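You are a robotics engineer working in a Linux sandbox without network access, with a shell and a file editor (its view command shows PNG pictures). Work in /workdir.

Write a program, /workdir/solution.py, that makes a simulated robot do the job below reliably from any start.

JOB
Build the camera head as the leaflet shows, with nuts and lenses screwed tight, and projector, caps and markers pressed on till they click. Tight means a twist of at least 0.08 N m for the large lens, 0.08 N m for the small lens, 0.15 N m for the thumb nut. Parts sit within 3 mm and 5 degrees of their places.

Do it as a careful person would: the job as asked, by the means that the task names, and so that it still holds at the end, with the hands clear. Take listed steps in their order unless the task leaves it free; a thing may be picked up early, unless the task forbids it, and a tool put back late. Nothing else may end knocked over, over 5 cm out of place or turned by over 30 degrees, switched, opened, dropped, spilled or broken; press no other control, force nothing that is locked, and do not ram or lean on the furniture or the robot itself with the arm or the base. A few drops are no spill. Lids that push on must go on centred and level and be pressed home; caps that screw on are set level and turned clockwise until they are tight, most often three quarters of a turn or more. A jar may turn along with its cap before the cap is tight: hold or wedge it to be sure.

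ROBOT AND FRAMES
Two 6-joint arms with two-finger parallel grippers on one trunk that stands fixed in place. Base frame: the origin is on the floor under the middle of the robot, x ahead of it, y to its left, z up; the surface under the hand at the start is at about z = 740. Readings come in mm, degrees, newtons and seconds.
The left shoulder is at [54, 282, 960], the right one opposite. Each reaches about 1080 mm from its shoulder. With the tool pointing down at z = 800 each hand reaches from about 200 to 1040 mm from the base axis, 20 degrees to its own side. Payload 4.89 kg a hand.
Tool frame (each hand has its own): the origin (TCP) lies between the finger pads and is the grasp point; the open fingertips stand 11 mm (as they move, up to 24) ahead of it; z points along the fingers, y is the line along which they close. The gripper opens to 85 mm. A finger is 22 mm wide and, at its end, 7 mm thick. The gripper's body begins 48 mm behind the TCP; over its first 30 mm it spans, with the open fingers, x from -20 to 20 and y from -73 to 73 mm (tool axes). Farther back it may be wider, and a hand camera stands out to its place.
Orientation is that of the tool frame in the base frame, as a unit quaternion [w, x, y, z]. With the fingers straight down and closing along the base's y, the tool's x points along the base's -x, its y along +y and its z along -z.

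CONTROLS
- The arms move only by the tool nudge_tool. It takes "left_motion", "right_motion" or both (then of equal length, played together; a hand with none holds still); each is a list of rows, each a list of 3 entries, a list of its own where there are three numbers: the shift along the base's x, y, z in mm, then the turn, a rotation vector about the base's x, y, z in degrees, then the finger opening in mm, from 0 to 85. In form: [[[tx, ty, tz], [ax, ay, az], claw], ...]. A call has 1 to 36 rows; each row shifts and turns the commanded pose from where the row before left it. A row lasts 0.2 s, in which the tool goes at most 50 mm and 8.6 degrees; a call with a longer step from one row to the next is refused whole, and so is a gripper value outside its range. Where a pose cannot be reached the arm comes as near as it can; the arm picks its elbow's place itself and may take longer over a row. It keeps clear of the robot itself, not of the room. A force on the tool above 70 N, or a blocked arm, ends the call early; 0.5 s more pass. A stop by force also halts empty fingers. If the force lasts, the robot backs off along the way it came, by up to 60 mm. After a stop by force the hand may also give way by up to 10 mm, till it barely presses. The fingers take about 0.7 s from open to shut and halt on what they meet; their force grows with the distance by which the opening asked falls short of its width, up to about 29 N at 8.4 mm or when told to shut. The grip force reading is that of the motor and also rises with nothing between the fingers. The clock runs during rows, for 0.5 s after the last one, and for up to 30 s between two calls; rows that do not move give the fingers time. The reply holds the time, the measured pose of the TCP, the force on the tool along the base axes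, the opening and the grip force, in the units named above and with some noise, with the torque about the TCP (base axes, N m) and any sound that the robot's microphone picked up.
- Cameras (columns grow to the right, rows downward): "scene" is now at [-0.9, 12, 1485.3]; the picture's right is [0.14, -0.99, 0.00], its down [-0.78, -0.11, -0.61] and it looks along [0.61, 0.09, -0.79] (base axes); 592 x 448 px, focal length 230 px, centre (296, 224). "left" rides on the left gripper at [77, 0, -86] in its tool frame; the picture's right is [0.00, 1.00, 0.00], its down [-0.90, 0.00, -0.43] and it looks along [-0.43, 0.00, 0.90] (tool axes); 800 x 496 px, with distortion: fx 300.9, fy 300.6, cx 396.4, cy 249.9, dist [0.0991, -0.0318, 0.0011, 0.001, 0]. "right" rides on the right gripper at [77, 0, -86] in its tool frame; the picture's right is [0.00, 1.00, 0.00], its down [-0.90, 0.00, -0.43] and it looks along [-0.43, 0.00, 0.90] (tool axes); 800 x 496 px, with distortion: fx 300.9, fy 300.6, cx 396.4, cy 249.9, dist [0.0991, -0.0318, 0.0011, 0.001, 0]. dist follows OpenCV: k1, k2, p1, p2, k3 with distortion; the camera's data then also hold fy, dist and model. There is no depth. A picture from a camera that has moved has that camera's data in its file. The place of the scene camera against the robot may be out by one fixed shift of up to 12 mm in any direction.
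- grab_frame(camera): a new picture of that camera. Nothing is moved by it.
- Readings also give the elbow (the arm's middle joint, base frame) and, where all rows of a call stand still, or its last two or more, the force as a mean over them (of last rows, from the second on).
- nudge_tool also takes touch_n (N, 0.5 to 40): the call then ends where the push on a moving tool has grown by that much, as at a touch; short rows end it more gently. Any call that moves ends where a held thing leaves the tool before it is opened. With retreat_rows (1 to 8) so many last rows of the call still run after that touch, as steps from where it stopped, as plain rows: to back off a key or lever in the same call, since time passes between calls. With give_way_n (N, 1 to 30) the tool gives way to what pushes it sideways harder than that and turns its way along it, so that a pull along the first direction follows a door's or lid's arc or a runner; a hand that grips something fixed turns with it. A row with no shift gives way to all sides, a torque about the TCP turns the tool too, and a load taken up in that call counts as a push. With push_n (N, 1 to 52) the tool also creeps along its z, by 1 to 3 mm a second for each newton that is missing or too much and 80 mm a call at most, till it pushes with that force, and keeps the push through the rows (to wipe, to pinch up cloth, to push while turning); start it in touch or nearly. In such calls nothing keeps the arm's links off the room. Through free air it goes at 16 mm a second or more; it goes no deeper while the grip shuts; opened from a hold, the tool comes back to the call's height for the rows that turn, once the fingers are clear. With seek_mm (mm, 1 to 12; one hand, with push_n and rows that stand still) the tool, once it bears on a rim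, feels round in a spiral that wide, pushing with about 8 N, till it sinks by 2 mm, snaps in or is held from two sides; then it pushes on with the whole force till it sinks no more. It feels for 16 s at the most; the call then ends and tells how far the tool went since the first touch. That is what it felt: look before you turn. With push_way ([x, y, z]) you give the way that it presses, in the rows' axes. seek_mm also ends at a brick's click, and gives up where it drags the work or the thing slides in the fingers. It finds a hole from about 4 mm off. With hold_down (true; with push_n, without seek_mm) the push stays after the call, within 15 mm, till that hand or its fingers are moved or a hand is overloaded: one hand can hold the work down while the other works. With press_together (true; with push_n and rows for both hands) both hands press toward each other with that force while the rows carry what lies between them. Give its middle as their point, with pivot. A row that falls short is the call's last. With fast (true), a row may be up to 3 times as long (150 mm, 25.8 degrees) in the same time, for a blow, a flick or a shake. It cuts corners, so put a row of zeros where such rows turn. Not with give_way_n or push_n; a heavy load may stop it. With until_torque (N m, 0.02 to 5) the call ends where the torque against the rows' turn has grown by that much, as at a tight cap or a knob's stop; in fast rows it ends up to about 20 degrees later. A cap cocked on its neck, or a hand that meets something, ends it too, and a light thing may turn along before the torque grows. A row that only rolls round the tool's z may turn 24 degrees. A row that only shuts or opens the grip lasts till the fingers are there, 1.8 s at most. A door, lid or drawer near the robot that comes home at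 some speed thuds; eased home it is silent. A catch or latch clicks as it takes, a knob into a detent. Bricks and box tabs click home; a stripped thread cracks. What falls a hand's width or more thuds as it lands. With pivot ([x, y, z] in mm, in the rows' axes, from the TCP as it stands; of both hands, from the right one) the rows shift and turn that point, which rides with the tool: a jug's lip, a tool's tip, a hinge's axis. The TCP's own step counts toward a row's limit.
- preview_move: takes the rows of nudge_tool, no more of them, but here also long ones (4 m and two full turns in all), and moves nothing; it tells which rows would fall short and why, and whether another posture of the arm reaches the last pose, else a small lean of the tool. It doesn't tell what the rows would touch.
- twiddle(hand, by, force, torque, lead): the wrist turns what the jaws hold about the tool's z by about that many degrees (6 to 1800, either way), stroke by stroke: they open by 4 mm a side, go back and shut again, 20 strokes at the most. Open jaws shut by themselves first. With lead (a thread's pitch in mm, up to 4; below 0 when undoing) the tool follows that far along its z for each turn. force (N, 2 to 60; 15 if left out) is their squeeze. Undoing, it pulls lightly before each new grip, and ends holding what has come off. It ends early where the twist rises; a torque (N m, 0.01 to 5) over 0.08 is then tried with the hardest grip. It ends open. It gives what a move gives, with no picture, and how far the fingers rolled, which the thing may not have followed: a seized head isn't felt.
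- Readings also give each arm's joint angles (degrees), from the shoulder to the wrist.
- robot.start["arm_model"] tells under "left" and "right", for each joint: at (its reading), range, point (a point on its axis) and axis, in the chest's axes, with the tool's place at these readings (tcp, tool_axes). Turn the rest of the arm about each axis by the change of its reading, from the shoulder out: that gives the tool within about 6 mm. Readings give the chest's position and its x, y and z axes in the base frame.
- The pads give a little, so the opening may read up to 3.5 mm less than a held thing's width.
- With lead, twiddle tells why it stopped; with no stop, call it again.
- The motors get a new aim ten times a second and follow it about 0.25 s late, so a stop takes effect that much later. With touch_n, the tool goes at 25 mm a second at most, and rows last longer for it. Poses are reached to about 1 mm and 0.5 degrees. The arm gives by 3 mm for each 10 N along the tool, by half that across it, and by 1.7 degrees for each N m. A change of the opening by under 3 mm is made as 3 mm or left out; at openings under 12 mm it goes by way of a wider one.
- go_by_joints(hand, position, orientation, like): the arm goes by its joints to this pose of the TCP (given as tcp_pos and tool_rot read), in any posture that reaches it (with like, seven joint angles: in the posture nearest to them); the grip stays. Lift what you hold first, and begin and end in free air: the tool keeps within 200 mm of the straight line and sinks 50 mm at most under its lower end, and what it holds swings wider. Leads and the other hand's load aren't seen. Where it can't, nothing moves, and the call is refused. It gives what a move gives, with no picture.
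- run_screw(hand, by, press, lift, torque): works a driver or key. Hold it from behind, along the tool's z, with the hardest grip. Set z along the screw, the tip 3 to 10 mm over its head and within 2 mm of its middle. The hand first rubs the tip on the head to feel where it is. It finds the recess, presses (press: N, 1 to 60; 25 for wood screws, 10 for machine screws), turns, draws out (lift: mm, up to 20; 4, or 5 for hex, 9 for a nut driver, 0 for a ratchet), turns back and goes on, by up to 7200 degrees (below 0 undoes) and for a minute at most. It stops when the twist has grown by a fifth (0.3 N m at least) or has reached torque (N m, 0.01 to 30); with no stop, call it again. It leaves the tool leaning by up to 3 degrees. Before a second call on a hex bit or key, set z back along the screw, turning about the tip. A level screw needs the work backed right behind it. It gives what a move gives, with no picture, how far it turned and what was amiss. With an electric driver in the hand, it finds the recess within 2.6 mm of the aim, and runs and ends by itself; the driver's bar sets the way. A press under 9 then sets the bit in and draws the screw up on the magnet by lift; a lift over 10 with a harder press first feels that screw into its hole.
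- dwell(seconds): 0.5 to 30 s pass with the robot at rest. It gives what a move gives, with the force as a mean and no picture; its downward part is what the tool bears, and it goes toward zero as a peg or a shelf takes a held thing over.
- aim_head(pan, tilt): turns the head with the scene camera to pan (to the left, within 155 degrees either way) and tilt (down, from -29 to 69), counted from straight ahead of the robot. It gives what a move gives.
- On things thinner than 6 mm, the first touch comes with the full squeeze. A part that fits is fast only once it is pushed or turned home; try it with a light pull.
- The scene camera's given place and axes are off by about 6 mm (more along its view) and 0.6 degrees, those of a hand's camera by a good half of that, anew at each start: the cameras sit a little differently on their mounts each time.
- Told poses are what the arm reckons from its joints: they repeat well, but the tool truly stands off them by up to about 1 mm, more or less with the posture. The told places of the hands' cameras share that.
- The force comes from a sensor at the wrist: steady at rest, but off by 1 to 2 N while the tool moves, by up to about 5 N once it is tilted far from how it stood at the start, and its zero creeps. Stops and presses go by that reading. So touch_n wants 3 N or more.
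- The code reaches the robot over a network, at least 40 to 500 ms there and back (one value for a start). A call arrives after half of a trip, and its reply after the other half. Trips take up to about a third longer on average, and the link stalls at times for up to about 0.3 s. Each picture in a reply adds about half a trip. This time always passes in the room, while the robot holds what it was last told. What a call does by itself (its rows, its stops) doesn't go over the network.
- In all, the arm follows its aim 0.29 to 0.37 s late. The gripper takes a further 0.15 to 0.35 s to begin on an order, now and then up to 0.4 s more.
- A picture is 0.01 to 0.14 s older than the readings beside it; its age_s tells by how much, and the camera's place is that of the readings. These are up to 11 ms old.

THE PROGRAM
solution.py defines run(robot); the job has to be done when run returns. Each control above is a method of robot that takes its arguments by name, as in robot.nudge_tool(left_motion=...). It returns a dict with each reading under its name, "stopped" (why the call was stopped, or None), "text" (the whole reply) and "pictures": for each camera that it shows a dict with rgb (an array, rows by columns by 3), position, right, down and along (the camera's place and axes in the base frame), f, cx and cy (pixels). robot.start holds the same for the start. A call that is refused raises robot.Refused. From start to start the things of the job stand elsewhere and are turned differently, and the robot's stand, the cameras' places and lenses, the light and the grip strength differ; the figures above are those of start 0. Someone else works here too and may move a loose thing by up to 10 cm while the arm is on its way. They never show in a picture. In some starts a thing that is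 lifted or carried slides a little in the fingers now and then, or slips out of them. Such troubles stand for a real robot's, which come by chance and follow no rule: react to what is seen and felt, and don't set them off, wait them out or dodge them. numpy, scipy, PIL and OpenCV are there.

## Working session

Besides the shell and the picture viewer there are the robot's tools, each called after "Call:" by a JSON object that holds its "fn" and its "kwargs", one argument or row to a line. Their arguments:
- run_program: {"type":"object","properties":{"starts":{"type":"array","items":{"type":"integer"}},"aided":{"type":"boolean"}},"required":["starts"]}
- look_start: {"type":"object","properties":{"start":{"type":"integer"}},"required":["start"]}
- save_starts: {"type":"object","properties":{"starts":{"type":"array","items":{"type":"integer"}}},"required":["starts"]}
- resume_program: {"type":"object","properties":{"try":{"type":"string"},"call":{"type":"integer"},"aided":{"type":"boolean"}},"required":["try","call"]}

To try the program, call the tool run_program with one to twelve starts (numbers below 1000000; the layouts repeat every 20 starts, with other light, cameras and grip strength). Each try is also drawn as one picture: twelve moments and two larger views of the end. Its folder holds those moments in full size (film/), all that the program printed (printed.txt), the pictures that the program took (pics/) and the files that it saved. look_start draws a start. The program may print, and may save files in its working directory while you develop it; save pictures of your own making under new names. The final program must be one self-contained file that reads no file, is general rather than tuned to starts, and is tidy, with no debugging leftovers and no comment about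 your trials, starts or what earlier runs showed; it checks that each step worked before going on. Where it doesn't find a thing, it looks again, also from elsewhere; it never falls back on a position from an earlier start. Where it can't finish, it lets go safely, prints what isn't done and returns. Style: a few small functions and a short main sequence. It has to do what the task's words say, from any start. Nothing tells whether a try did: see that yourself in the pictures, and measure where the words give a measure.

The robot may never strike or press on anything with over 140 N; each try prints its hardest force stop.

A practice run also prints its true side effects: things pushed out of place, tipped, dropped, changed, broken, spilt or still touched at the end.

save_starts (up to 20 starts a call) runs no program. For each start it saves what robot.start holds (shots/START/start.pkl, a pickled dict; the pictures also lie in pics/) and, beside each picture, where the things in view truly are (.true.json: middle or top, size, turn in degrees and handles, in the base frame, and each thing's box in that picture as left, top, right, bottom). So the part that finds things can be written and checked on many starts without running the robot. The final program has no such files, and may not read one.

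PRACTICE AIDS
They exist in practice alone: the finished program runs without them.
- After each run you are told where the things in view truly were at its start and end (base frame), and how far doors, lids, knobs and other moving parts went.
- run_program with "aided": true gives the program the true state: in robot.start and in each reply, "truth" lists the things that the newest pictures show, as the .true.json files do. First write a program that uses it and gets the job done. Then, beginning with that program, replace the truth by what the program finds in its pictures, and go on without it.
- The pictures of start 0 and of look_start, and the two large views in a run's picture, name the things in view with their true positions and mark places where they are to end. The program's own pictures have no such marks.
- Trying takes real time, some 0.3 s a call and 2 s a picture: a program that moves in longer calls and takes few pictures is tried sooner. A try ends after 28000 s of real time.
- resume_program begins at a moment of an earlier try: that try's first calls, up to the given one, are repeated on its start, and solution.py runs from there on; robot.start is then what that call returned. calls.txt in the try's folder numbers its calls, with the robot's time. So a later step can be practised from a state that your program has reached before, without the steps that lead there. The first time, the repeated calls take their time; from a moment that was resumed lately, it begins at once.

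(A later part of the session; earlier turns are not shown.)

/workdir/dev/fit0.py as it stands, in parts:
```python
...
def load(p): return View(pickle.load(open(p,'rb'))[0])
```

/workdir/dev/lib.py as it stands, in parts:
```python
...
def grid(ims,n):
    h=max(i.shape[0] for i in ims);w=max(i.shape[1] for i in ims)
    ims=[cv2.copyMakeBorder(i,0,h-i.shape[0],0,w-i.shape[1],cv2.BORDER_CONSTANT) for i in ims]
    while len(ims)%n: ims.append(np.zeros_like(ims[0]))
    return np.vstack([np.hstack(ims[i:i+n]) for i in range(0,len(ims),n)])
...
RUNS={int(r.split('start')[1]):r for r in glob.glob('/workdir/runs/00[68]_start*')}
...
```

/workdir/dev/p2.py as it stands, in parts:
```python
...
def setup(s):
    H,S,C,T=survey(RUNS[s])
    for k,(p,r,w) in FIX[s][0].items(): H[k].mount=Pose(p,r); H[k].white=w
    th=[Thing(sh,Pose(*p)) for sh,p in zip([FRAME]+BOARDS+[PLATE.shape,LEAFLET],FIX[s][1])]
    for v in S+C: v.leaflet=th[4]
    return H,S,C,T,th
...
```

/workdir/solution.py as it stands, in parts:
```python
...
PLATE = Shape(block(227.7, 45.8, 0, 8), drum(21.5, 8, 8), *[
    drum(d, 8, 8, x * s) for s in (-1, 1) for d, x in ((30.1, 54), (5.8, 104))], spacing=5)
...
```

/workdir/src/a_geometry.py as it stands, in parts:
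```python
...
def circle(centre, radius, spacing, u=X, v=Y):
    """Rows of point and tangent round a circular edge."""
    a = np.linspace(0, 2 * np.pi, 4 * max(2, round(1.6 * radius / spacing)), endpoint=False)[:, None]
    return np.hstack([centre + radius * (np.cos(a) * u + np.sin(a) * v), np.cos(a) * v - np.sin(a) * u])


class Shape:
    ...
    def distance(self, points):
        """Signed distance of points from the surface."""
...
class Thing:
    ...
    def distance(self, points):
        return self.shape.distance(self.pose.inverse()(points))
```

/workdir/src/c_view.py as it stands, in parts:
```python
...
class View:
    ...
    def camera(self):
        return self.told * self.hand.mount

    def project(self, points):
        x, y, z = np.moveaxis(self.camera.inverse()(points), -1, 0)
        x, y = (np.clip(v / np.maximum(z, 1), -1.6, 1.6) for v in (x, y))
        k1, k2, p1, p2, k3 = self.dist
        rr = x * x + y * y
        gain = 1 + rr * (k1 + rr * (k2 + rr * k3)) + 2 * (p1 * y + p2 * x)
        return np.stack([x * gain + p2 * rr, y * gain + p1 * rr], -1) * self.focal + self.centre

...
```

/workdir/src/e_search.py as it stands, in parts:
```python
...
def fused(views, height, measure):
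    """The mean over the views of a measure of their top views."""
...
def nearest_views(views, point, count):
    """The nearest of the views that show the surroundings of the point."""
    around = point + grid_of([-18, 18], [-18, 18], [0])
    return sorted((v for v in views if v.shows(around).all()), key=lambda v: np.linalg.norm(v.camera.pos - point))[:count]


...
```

```bash
cd /workdir && cat dev/p1.py dev/p2.py dev/p3.py dev/g9.py dev/x0.py dev/e3.py; head -c 2600 layouts.txt
```

```text
from lib import *
out={}
for s,run in sorted(RUNS.items()):
    H,S,C,T=survey(run); t0=time.time()
    for h in H.values(): h.white=np.median([np.median(v.image[:280].reshape(-1,3),0) for v in S if v.hand is h],0)
    def err(p,name,per):
        t=min((x for x in T if name in x['name']),key=lambda x:np.linalg.norm(np.array(x['centre'][:2])-p.pos[:2]),default=None)
        return '-' if t is None else f"{name} {(p.pos[:2]-t['centre'][:2]).round()} {wrap(heading(p.rot[:,0])-t['yaw'],per):.0f}"
    F=find_frame(S); e=[err(F,'frame',360)]
    for h in H.values():
        m=calibrate(h,F,[v for v in S+C if v.hand is h]); e.append(f'{m.quality:.2f}')
    F=m.pose; e.append(err(F,'frame',360)); th=[Thing(FRAME,F)]
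    for B in BOARDS:
        th.append(Thing(B,find_board(B,S,th))); e.append(err(th[-1].pose,'board',360))
    m=find_plate(S); e.append(err(m.pose,'plate',180)+f' z{m.pose.pos[2]:.1f} {m.quality:.2f}'); th.append(Thing(PLATE.shape,m.pose))
    p=find_leaflet(S,th); e.append(err(p*Pose(rot=LEAFLET_LEAN.T)*Pose([0,96.5,0]),'leaflet',360)); th.append(Thing(LEAFLET,p))
    print(s,' | '.join(e),f'{time.time()-t0:.1f}s')
    out[s]=({k:(h.mount.pos,h.mount.rot,h.white) for k,h in H.items()},[(t.pose.pos,t.pose.rot) for t in th])
pickle.dump(out,open('fix.pkl','wb'))
from lib import *
FIX=pickle.load(open('fix.pkl','rb'))
def setup(s):
    H,S,C,T=survey(RUNS[s])
    for k,(p,r,w) in FIX[s][0].items(): H[k].mount=Pose(p,r); H[k].white=w
    th=[Thing(sh,Pose(*p)) for sh,p in zip([FRAME]+BOARDS+[PLATE.shape,LEAFLET],FIX[s][1])]
    for v in S+C: v.leaflet=th[4]
    return H,S,C,T,th
if __name__=='__main__':
  for s in ([int(a) for a in sys.argv[1:]] or sorted(RUNS)):
    H,S,C,T,th=setup(s); t0=time.time(); V=S+C
    spots=[p for p in find_blobs(V,752) if all(t.distance(p+dz*Z)>3 for t,dz in ((th[0],0),(th[3],9),(th[4],0)))]
    wanted=[k for k in KINDS if k is not PLATE for _ in k.seats]
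    found=find_parts(wanted,spots,V,th[1:3],[th[0],th[3],th[4]])
    print('==',s,len(spots),'spots',len(found),'found',f'{time.time()-t0:.0f}s')
    seen=set()
    for t in T:
        k=[k for k in KINDS if k.name==t['name'] and k is not PLATE]
        c=np.array(t['centre'],float)
        if not k or any(np.linalg.norm(c-o)<6 for o in seen): continue
        seen.add(tuple(c)); k=k[0]
        f=min([f for f in found if f.kind is k],key=lambda f:np.linalg.norm(f.middle-c),default=None)
        ds=min(np.linalg.norm((p-c)[:2]) for p in spots)
        if f is None or np.linalg.norm(f.middle-c)>4 or abs(angle_between(f.pose.axis,Z)-t['tilt'])>8:
            close=nearest_views(V,c,3); m=match_part(k,c*[1,1,0]+level_under(c,th[1:3])*Z,close) if close else None
            print('  ',t['name'],c,t['tilt'],'spot',round(ds),'->',None if f is None else (f.middle.round(),round(angle_between(f.pose.axis,Z))), m and (round(m.quality,2),round(m.evidence,1),colour_at(close,c+grid_of([-5,0,5],[-5,0,5],[0])).round(2)),len(close))
from p2 import *
for s in sorted(RUNS):
    H,S,C,T,th=setup(s); V=S+C
    marks=fused(V,752,stands_out)[...,0]
    uu, uv, vv = (ndimage.gaussian_filter(marks, 5, order) * 25 for order in ((2, 0), (1, 1), (0, 2)))
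    plain = -(uu + vv) / 2 - np.hypot((uu - vv) / 2, uv)
    spots=[p for p in find_blobs(V,752) if all(t.distance(p+dz*Z)>3 for t,dz in ((th[0],0),(th[3],9),(th[4],0)))]
    val=lambda p:plain[tuple(((p[:2]-CORNER)/CELL).astype(int))]
    P=[t for t in T if t['name'] in [k.name for k in KINDS] and 'plate' not in t['name']]
    d=np.array([[np.linalg.norm(p[:2]-t['centre'][:2]) for p in spots] for t in P])
    print(s,len(spots),'weak/off:',[(t['name'],round(d[i].min()),round(float(val(spots[d[i].argmin()])),2)) for i,t in enumerate(P) if d[i].min()>11 or val(spots[d[i].argmin()])<.09],'false:',[round(float(val(p)),2) for j,p in enumerate(spots) if d[:,j].min()>25][:8])
ims=[]
for s,name,c in ((12,'large lens cap',[912,229,745]),(0,'tracking marker',[740,-17,748]),(3,'tracking marker',[567,-152,748]),(1,'thumb nut',[703,-78,747])):
    H,S,C,T,th=setup(s); V=S+C; k=[k for k in KINDS if k.name==name][0]; c=np.array(c,float)
    close=nearest_views(V,c,3); m=match_part(k,c*[1,1,0]+740*Z,close)
    ims+=[overlay(v,k.shape,m.pose,size=220) for v in close]+[overlay(close[0],Shape(drum(1,0,1)),Pose(m.pose(k.shape.middle)),half=35,size=220)]
cv2.imwrite('../view/a.png',grid(ims,8))
from lib import *
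import json
from PIL import Image
def runview(png,hand,opening=85):
    pic=json.load(open(png[:-4]+'.json')); pic['rgb']=np.array(Image.open(png).convert('RGB')); return picview(pic,hand,opening)
def plane(v,O,ex,ey,hw,hh,res=.5,step=20):
    u,w=np.meshgrid(np.arange(-hw,hw,res),np.arange(hh,-hh,-res)); P=np.array(O)+u[...,None]*ex+w[...,None]*ey
    im=(255*(np.clip(v.read(v.project(P))[:,:,::-1],0,255)/255)**.8).astype(np.uint8).copy()
    for a in range(-hw//step*step,hw,step):
        for b in range(-hh//step*step,hh,step): cv2.circle(im,(int((a+hw)/res),int((hh-b)/res)),2 if a%100==0 or b%100==0 else 1,(0,0,255),-1)
    return im
if __name__=='__main__':
    H={k:FakeHand(k) for k in 'lr'}
    for k,m in pickle.load(open('m0.pkl','rb')).items(): H[k].mount=Pose(*m)
    fs=sorted(glob.glob('../runs/014_start0/pics/*right.png'))
    vs=[runview(f,H['r']) for f in fs]
    for f,v in zip(fs,vs): print(f[-14:],v.camera.pos.round())
    v=[v for v in vs if abs(v.tool.pos[0]-790)<40][-1]
    a=plane(v,[596,-231,757],-Y,X,140,120)
    b=plane(mkview(RUNS[0]+'/sl1.pkl',H['l']),[630,335,752],-Y,X,120,120)
    up=unit(np.array([96.5,0,265]))
    c=plane(mkview(RUNS[0]+'/sl4.pkl',H['l']),np.array([932-96.5,60,740])+up*100,-Y,up,230,120,.7)
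    cv2.imwrite('../view/a.png',grid([a,b,c],3))

# ---- experiment helpers
import pickle, os
np.set_printoptions(suppress=True, linewidth=200, precision=2)
def pp(p): return f'{np.round(p.pos,2)} yaw {heading(p.rot[:,0]):.2f} axis {np.round(p.axis,3)}'
DOWN=np.diag([-1.,1,-1])
def lying(c,hd,h,t=90): R=turn(hd*Z)@turn(t*Y); return Pose(np.array(c)-R[:,2]*h/2,R)
class Spy:
    def __init__(s, r): s.r=r; s.start=dict(r.start); s.start['pictures']={h:r.grab_frame(camera=h)['pictures'][h] for h in ('left','right')} if 'left' not in (r.start.get('pictures') or {}) or 'right' not in r.start['pictures'] else r.start['pictures']; s.Refused=r.Refused; s.n=0; s.truth={}; s.say=False
    def __getattr__(s, name):
        f=getattr(s.r,name)
        def g(**k):
            out=f(**k); s.n+=1
            if out.get('truth'): s.truth=out['truth']
            if s.say and name!='grab_frame':
                print(f'[{s.n}]',name,{a:b for a,b in k.items() if 'motion' not in a})
                for l in out['text'].split('\n'):
                    if not any(w in l for w in ('joint angles','joints allow','time_s','grip_force','ft_torque','elbow','chest','head pan','tool_rot',s.other+'_')): print('     ',l)
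            return out
        return g
def down(pos,yaw=0,tilt=0): return Pose(pos,turn(yaw*Z)@turn(-tilt*Y)@DOWN)
def tr(spy,name):
    for t in spy.truth:
        if name in t['name']: print('   TRUE',t['name'],t['centre'],t['yaw'],t['tilt'],t['foot_top_z'])
FLAT=[3,3,.3,.05,.05,3]
def near(hand,c,yaws,dist=170):
    V=[]
    for y in yaws:
        R=turn(y*Z)@DOWN
        hand.move(Pose(np.array(c)-R@(np.array([-.35,0,.94])*dist+EYE),R)); V.append(hand.look())
    return V
M0={'l': ([2.4945268349748346, 1.631893337464322, 1.8471717777832162], [[0.9999973150700792, 0.002088983461109271, -0.0010029958785008747], [-0.002080627634885182, 0.9999637139074409, 0.00826086297447112], [0.0010202162898277514, -0.008258753933690464, 0.9999653754716634]]), 'r': ([3.4489224369561904, 0.03787298337280252, -4.548499657680049], [[0.9999848815217501, -0.00542107955641771, -0.0009212081058509202], [0.005416112742738293, 0.9999712280168992, -0.005311201477337371], [0.0009499740466156747, 0.005306131813092543, 0.9999854711517029]])}
CAM = np.array([77., 0, -86])
def reach(h, p, R):
    s = 1 if h == 'left' else -1
    W = np.array(p) - 242 * R[:, 2] - [60, 420 * s, 960]
    a = np.arctan2(W[1], W[0]) + s * np.arcsin(127 / np.hypot(*W[:2]))
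    n = np.array([-np.sin(a), np.cos(a), 0]); f = np.cross(R[:, 2], n); f /= np.linalg.norm(f)
    W1 = W - 100 * f; W1 -= (W1 @ n) * n
    return np.linalg.norm(W1)
def run(robot):
    b = Bot(robot)
    T = {}
    def note(t):
        for x in t or []: T[(x['name'], tuple(x['centre']))] = x
    note(robot.start['truth'])
    def shot(h, n):
        r = robot.grab_frame(camera=h); note(r['truth'])
        pic = dict(r['pictures'][h]); pic['tcp'] = b.last[h + '_tcp_pos']; pic['rot'] = b.last[h + '_tool_rot']; pic['width'] = b.last[h + '_width']
        pickle.dump((pic, r['truth']), open(n + '.pkl', 'wb'))
    for k, (x, y) in enumerate([(480, -280), (620, -280), (760, -280), (880, -280)]):
        b.move('right', [x, y, 1030], DOWN); shot('right', f'sr{k}')
    b.move('right', [500, -450, 1030], DOWN)
    for k, (x, y) in enumerate([(480, 380), (620, 380), (760, 380), (900, 380), (820, 80), (700, 60), (590, 60), (480, 60)]):
        b.move('left', [x, y, 1030], DOWN); shot('left', f'sl{k}')
    F = [x for x in T.values() if 'frame' in x['name']][0]
    c = np.array([F['centre'][0], F['centre'][1], 761.])
    for h in ('left', 'right'):
        s = 1 if h == 'left' else -1
        az = np.degrees(np.arctan2(c[1] - 420 * s, c[0] - 60))
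        for k, (yaw, tilt, dist) in enumerate([(0, 0, 200), (90, 0, 190), (-90, 0, 190), (az, -30, 200), (0, 12, 170)]):
            R = rz(yaw) @ ry(tilt) @ DOWN
            p = c - R @ (np.array([-0.25, 0, 0.97]) * dist + CAM)
            u = np.array([60, 420 * s, p[2]]) - p; u /= np.linalg.norm(u)
            while reach(h, p, R) > 800: p = p + 5 * u
            b.move(h, p, R); shot(h, f'c{h[0]}{k}')
        b.move(h, [500, 450 * s, 1000], DOWN)
    pickle.dump(list(T.values()), open('truth.pkl', 'wb'))
--- 0
  blue camera        [534.0, 290.0, 768.0] [29.0, 29.0, 41.0] yaw 25.0 tilt 0 [748.0, 789.0]
  camera head frame  [624.0, 75.0, 767.0] [240.0, 88.0, 55.0] yaw -89.0 tilt 0 [740.0, 795.0]
  clamp plate        [658.0, -230.0, 761.0] [228.0, 46.0, 8.0] yaw -90.0 tilt 0 [757.0, 765.0]
  dot projector      [708.0, 357.0, 758.0] [20.0, 20.0, 40.0] yaw -170.0 tilt 90 [748.0, 768.0]
  large lens         [782.0, 378.0, 760.0] [34.0, 34.0, 40.0] yaw 97.0 tilt 0 [740.0, 780.0]
  large lens cap     [643.0, 489.0, 745.0] [38.0, 38.0, 11.0] yaw 121.0 tilt 0 [740.0, 751.0]
  parts board        [596.0, -231.0, 748.0] [240.0, 200.0, 17.0] yaw -90.0 tilt 0 [740.0, 757.0]
  parts board        [630.0, 335.0, 746.0] [200.0, 200.0, 12.0] yaw -90.0 tilt 0 [740.0, 752.0]
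  red camera         [725.0, 39.0, 760.0] [29.0, 29.0, 41.0] yaw 8.0 tilt 0 [740.0, 781.0]
  small lens         [459.0, 108.0, 756.0] [28.0, 28.0, 32.0] yaw 133.0 tilt 0 [740.0, 772.0]
  small lens cap     [761.0, 181.0, 745.0] [32.0, 32.0, 11.0] yaw -139.0 tilt 0 [740.0, 751.0]
  thumb nut          [362.0, 52.0, 747.0] [22.0, 22.0, 14.0] yaw -23.0 tilt 0 [740.0, 754.0]
  thumb nut          [801.0, -114.0, 747.0] [22.0, 22.0, 14.0] yaw 70.0 tilt 0 [740.0, 754.0]
  tracking marker    [523.0, 59.0, 748.0] [19.0, 19.0, 45.0] yaw 53.0 tilt 85 [737.0, 760.0]
  tracking marker    [524.0, 6.0, 748.0] [19.0, 19.0, 45.0] yaw 47.0 tilt 85 [737.0, 760.0]
  tracking marker    [740.0, -17.0, 748.0] [19.0, 19.0, 45.0] yaw 120.0 tilt 85 [737.0, 760.0]
--- 1
  blue camera        [855.0, -75.0, 760.0] [29.0, 29.0, 41.0] yaw -7.0 tilt 0 [740.0, 781.0]
  camera head frame  [731.0, 39.0, 767.0] [240.0, 88.0, 55.0] yaw -10.0 tilt 0 [740.0, 795.0]
  clamp plate        [796.0, -261.0, 761.0] [228.0, 46.0, 8.0] yaw -92.0 tilt 0 [757.0, 765.0]
  dot projector      [538.0, -19.0, 750.0] [20.0, 20.0, 40.0] yaw -4.0 tilt 90 [740.0, 760.0]
  large lens         [742.0, 213.0, 768.0] [34.0, 34.0, 40.0] yaw -81.0 tilt 0 [748.0, 788.0]
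  large lens cap     [563.0, 99.0, 745.0] [38.0, 38.0, 11.0] yaw -21.0 tilt 0 [740.0, 751.0]
  parts board        [734.0, -259.0, 748.0] [240.0, 200.0, 17.0] yaw -92.0 tilt 0 [740.0, 757.0]
  parts board        [756.0, 305.0, 746.0] [200.0, 200.0, 12.0] yaw -85.0 tilt 0 [740.0, 752.0]
  red camera         [872.0, 156.0, 760.0] [29.0, 29.0, 41.0] yaw -55.0 tilt 0 [740.0, 781.0]
  small lens         [806.0, 243.0, 764.0] [28.0, 28.0, 32.0] yaw -147.0 tilt 0 [748.0, 780.0]
  small lens cap     [654.0, 251.0, 751.0] [32.0, 32.0, 11.0] yaw -166.0 tilt 23 [739.0, 764.0]
  thumb nut          [611.0, -222.0, 747.0
```

View /workdir/start0/pics/000_scene.png

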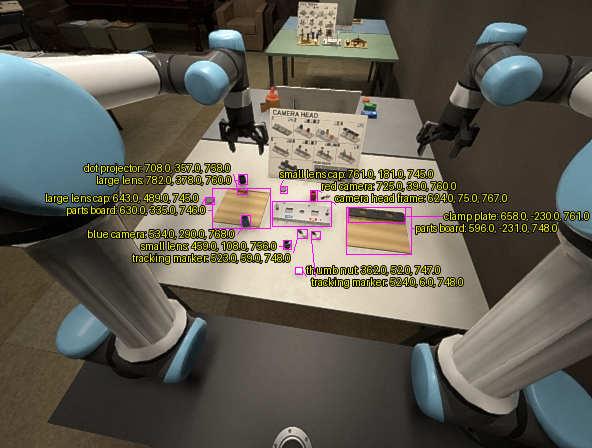

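```bash
cd /workdir/dev && cat lib.py && cat > p4.py <<'E'
from p2 import *
ims=[]
for s in [int(a) for a in sys.argv[1:]]:
    H,S,C,T,th=setup(s); V=S
    im=fused(V,750,lambda i,w:i/w*200)
    marks=fused(V,750,stands_out)[...,0]
    a=np.clip(im[...,::-1],0,255).astype(np.uint8); b=cv2.cvtColor((marks*255).astype(np.uint8),cv2.COLOR_GRAY2BGR)
    for t in T:
        if t['name'] in [k.name for k in KINDS]:
            c=((np.array(t['centre'][:2])-CORNER)/CELL).astype(int); cv2.circle(b,(c[1],c[0]),14,(0,0,255),1)
    ims+=[a[::-1,::-1].copy(),b[::-1,::-1].copy()]
cv2.imwrite('../view/a.png',grid(ims,2))
E
python3 p4.py 0 12 16
```

```text
import glob,pickle,sys,time,json
import numpy as np, cv2
def loadsrc(g,upto='z'):
    for f in sorted(glob.glob('/workdir/src/*.py')):
        if f.split('/')[-1][0]<=upto: exec(compile(open(f).read(),f,'exec'),g)
loadsrc(globals(),globals().get('UPTO','z'))
_a=np.array([-0.43,0,0.9028]);_a/=np.linalg.norm(_a)
CAM_IN_TOOL=Pose([76.8,0,-86.2],np.array([[0,1,0],np.cross(_a,[0,1,0]),_a]).T)
class FakeHand:
    def __init__(s,name): s.name=name; s.mount=Pose(); s.opening=85; s.pose=Pose(); s.bracket=CAM_IN_TOOL
def mkview(path,hand,opening=85):
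    pic=pickle.load(open(path,'rb'))[0]
    return picview(pic,hand,opening)
def picview(pic,hand,opening=85):
    axes=np.array([pic['right'],pic['down'],pic['along']],float).T
    hand.pose=Pose(pic['position'],Rotation.from_matrix(axes).as_matrix())*CAM_IN_TOOL.inverse(); hand.opening=pic.get('width',opening)
    return View(pic,hand)
def overlay(view,shape,pose,half=None,size=300,others=()):
    P,uv,n=view.edges(shape,pose,others)
    c=view.project(pose(shape.height/2*Z))
    d=np.linalg.norm(pose.pos-view.camera.pos)
    hp=(half or max(shape.radius,shape.height/2)*1.7)*300/d*1.1
    k=size/(2*hp); M=np.array([[k,0,size/2-k*c[0]],[0,k,size/2-k*c[1]]])
    im=cv2.warpAffine((255*(np.clip(view.image[:,:,::-1],0,255)/255)**0.7).astype(np.uint8),M,(size,size),flags=cv2.INTER_CUBIC)
    for u in uv: cv2.circle(im,tuple(int(x) for x in np.round((u*k+M[:,2])*16)),14,(0,255,0),-1,cv2.LINE_AA,4)
    return im
def grid(ims,n):
    h=max(i.shape[0] for i in ims);w=max(i.shape[1] for i in ims)
    ims=[cv2.copyMakeBorder(i,0,h-i.shape[0],0,w-i.shape[1],cv2.BORDER_CONSTANT) for i in ims]
    while len(ims)%n: ims.append(np.zeros_like(ims[0]))
    return np.vstack([np.hstack(ims[i:i+n]) for i in range(0,len(ims),n)])
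def pp(p): return f'{np.round(p.pos,2)} yaw {heading(p.rot[:,0]):.2f} axis {np.round(p.axis,3)}'
def mp(m): return f'{np.round(m.pos,2)} {np.round(rotvec_of(m.rot),2)}'
np.set_printoptions(suppress=True,linewidth=200)
def survey(run):
    H={'l':FakeHand('left'),'r':FakeHand('right')}
    S=[mkview(f,H[f.split('/')[-1][1]]) for f in sorted(glob.glob(run+'/s[lr]?.pkl'))]
    C=[mkview(f,H[f.split('/')[-1][1]]) for f in sorted(glob.glob(run+'/c[lr]?.pkl'))]
    return H,S,C,pickle.load(open(run+'/truth.pkl','rb'))
RUNS={int(r.split('start')[1]):r for r in glob.glob('/workdir/runs/00[68]_start*')}
def allrows(shape,eye): return np.vstack([shape.creases]+[e for s in shape.solids for e in shape.outlines_of(*s,eye)])
def tune(build,par,free,data,spread,iters=(3,2,1.5,1.5),refit=True):
    """data: list of [views, pose]"""
    par={k:v+0.0137*(i+1) for i,(k,v) in enumerate(par.items())}
    for reach in iters:
        S=build(**par); J=[];M=[];W=[]
        for n,d in enumerate(data):
            if refit: d[1]=fit(S,d[1],d[0],spread,(reach,reach))[0]
            pose=d[1]
            for v in d[0]:
                eye=pose.inverse()(v.camera.pos); A=allrows(S,eye)
                P,pull,miss,cl=edge_terms(v,S,pose,(),reach)
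                if not len(P): continue
                idx=np.linalg.norm(pose(A[:,:3])[None]-P[:,None],axis=2).argmin(1)
                cols=[]
                for k in free:
                    for e in (1e-3,-1e-3):
                        B=allrows(build(**{**par,k:par[k]+e}),eye)
                        if len(B)==len(A): break
                    cols.append((((B-A)[idx,:3]@pose.rot.T)*pull).sum(1)/e)
                Pj=np.zeros((len(P),6*len(data))); Pj[:,6*n:6*n+6]=np.hstack([pull,np.radians(np.cross(P-pose.pos,pull))])
                J.append(np.hstack([np.array(cols).T,Pj]));M.append(miss);W.append(cl)
        J=np.vstack(J);M=np.concatenate(M);W=np.concatenate(W);st=np.zeros(J.shape[1])
        reg=np.r_[np.ones(len(free)),np.tile(np.array(spread,float)**-2,len(data))]
        for sc in (reach,reach/2,reach/2):
            w=W/(1+((M-J@st)/sc)**2)**2; st=np.linalg.solve(J.T*w@J+np.diag(reg),J.T@(w*M))
        for k,s in zip(free,st): par[k]+=s
    return {k:round(float(v),2) for k,v in par.items()}
```

View /workdir/view/a.png

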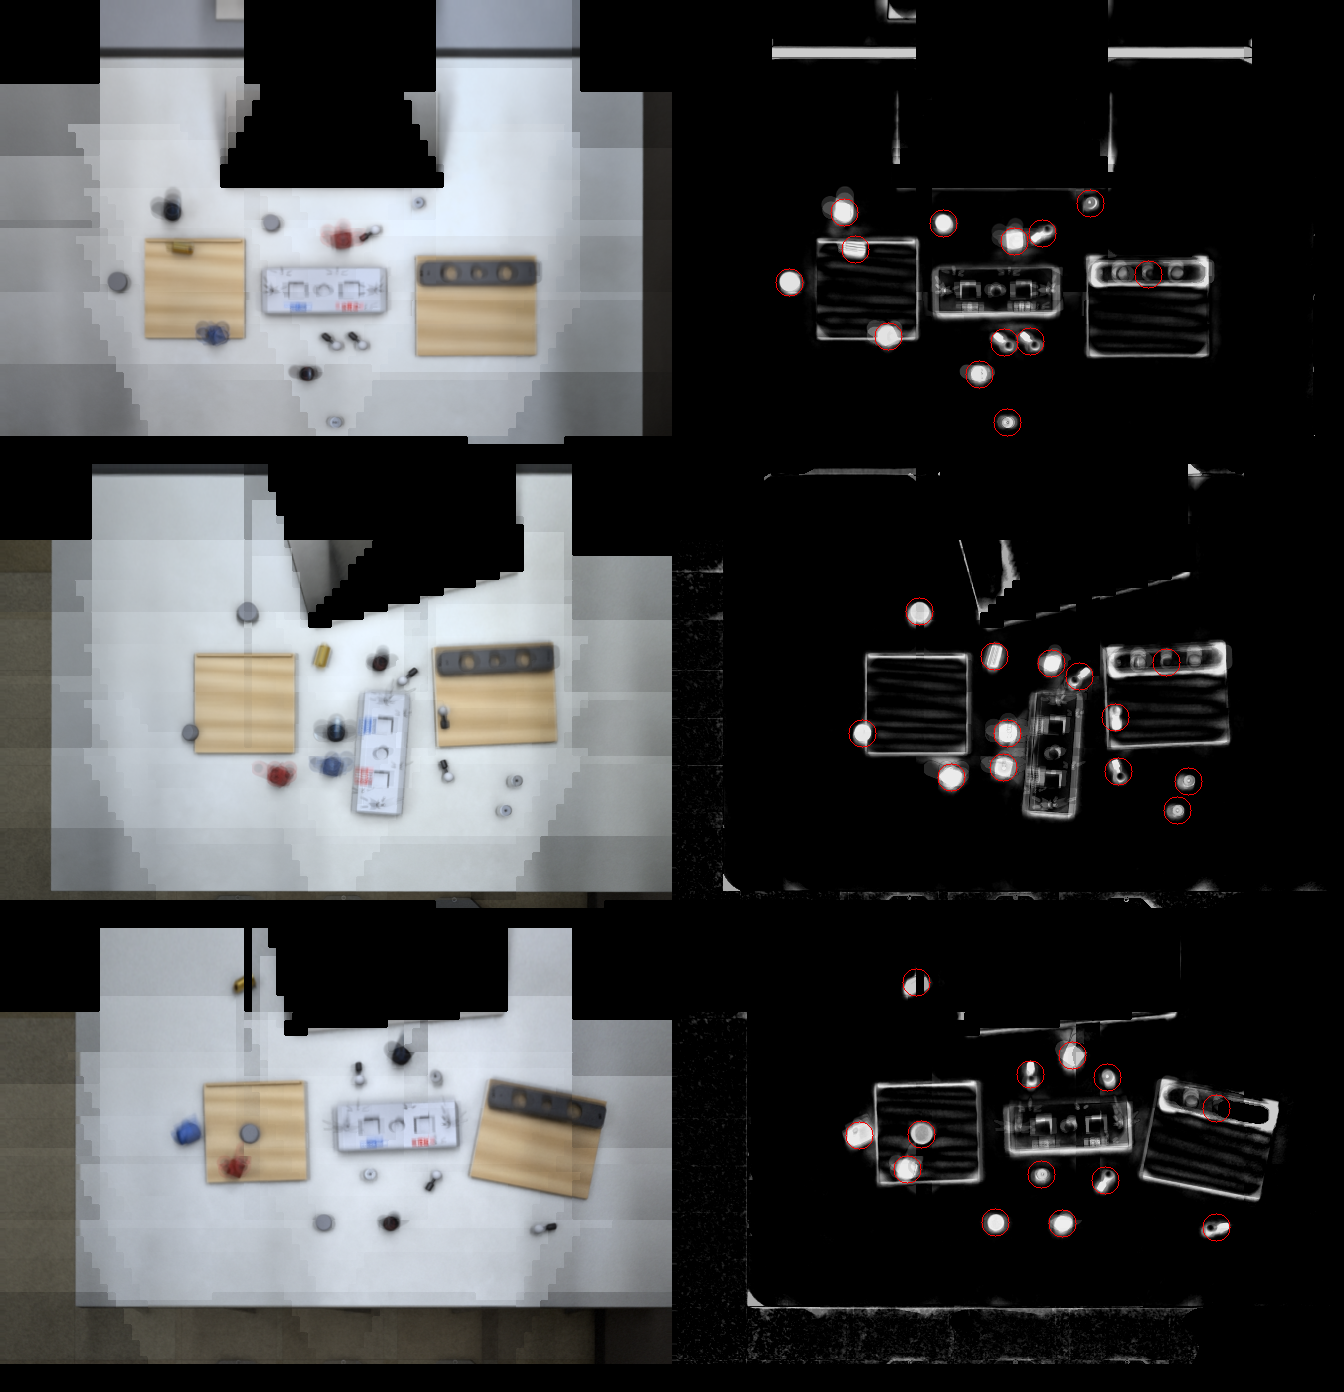

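```bash
cd /workdir/dev && cat > p5.py <<'E'
from p2 import *
D={}
for s in sorted(RUNS):
    H,S,C,T,th=setup(s); V=S
    marks=fused(V,750,stands_out)[...,0]
    cells=np.insert(CORNER+CELL*np.indices(CELLS).transpose(1,2,0),2,750,-1)
    free=np.all([t.distance(cells+dz*Z)>m for t,dz,m in ((th[0],0,4),(th[3],11,4),(th[4],0,6))],0)
    P=[];
    for t in T:
        if t['name'] in [k.name for k in KINDS] and 'plate' not in t['name'] and not any(np.linalg.norm(np.array(t['centre'])-o['centre'])<6 for o in P): P.append(t)
    D[s]=(marks,free,P)
pickle.dump(D,open('marks.pkl','wb'))
E
python3 p5.py; cat > p6.py <<'E'
from lib import *
D=pickle.load(open('marks.pkl','rb'))
def disc(n): return cv2.getStructuringElement(cv2.MORPH_ELLIPSE,(n,n))
def A(marks,free,cl=3,op=5,sg=4,thr=.12,g=.02,gs=6):
    m=cv2.morphologyEx(cv2.morphologyEx(marks*free,cv2.MORPH_CLOSE,disc(cl)),cv2.MORPH_OPEN,disc(op))
    b=ndimage.gaussian_filter(m,sg)
    uu, uv, vv = (ndimage.gaussian_filter(m, gs, order) * gs*gs for order in ((2, 0), (1, 1), (0, 2)))
    plain = -(uu + vv) / 2 - np.hypot((uu - vv) / 2, uv)
    pk=np.argwhere((b==ndimage.maximum_filter(b,11))&(b>thr)&(plain>g))
    return CORNER+CELL*pk,b[tuple(pk.T)],plain[tuple(pk.T)]
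for kw in (dict(),dict(op=7),dict(op=7,sg=5),dict(op=5,sg=5,g=.04),dict(cl=1,op=7,sg=4,g=.03)):
    print(kw); nf=[]
    for s,(marks,free,P) in D.items():
        sp,b,pl=A(marks,free,**kw)
        d=np.array([np.linalg.norm(sp-t['centre'][:2],axis=1) for t in P])
        bad=[(s,t['name'],round(d[i].min()),round(float(b[d[i].argmin()]),2),round(float(pl[d[i].argmin()]),2)) for i,t in enumerate(P) if d[i].min()>(15 if 'marker' in t['name'] else 10) or b[d[i].argmin()]<.22 or pl[d[i].argmin()]<.06]
        if bad: print('   ',bad)
        nf.append(int((d.min(0)>25).sum()))
    print('    false',nf)
E
python3 p6.py
```

```text
{}
    [(1, 'large lens', 17, 0.84, 0.09), (1, 'thumb nut', 10, 0.74, 0.21), (1, 'tracking marker', 13, 0.7, 0.05)]
    [(14, 'large lens cap', 16, 0.83, 0.18), (14, 'small lens cap', 12, 0.8, 0.2)]
    [(16, 'dot projector', 15, 0.65, 0.21)]
    false [11, 20, 14, 19, 18, 16, 19, 22, 15, 17, 19]
{'op': 7}
    [(1, 'large lens', 19, 0.82, 0.1), (1, 'thumb nut', 10, 0.74, 0.21)]
    [(14, 'large lens cap', 16, 0.83, 0.18), (14, 'small lens cap', 12, 0.79, 0.2)]
    [(16, 'dot projector', 15, 0.65, 0.22)]
    false [8, 17, 13, 14, 12, 13, 14, 16, 12, 15, 11]
{'op': 7, 'sg': 5}
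    [(1, 'large lens', 17, 0.78, 0.1), (1, 'small lens', 11, 0.81, 0.09), (1, 'tracking marker', 17, 0.62, 0.05)]
    [(14, 'large lens cap', 11, 0.79, 0.16), (14, 'small lens cap', 10, 0.72, 0.2)]
    [(16, 'dot projector', 15, 0.54, 0.22)]
    false [7, 13, 7, 9, 5, 10, 8, 13, 5, 12, 10]
{'op': 5, 'sg': 5, 'g': 0.04}
    [(1, 'large lens', 15, 0.81, 0.08), (1, 'small lens', 11, 0.81, 0.09), (1, 'tracking marker', 13, 0.72, 0.06), (1, 'tracking marker', 17, 0.66, 0.04)]
    [(14, 'large lens cap', 11, 0.8, 0.16), (14, 'small lens cap', 10, 0.73, 0.2)]
    [(16, 'dot projector', 15, 0.54, 0.21)]
    false [7, 10, 7, 13, 6, 10, 12, 13, 6, 12, 8]
{'cl': 1, 'op': 7, 'sg': 4, 'g': 0.03}
    [(1, 'large lens', 21, 0.81, 0.1), (1, 'thumb nut', 10, 0.73, 0.22)]
    [(14, 'large lens cap', 16, 0.82, 0.17), (14, 'small lens cap', 12, 0.78, 0.2)]
    [(16, 'dot projector', 15, 0.64, 0.22)]
    false [9, 15, 7, 13, 8, 9, 10, 15, 7, 13, 8]
```

```bash
cd /workdir/dev && cat > p7.py <<'E'
from p2 import *
ims=[]
def crop(v,c,half=30,size=150):
    p=v.project(c); d=np.linalg.norm(c-v.camera.pos); hp=half*300/d*1.1; k=size/(2*hp); M=np.array([[k,0,size/2-k*p[0]],[0,k,size/2-k*p[1]]])
    return cv2.warpAffine(np.clip(v.image[:,:,::-1],0,255).astype(np.uint8),M,(size,size),flags=cv2.INTER_CUBIC)
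for s in (0,1,12,14,15,16):
    H,S,C,T,th=setup(s); V=S+C
    for k in KINDS:
        if k is PLATE: continue
        t=[t for t in T if t['name']==k.name][0]; c=np.array(t['centre'],float)
        vs=nearest_views(V,c,3) or V
        ims.append(crop(vs[0],c))
cv2.imwrite('../view/a.png',grid(ims,9))
E
python3 p7.py
```

```text
(no output)
```

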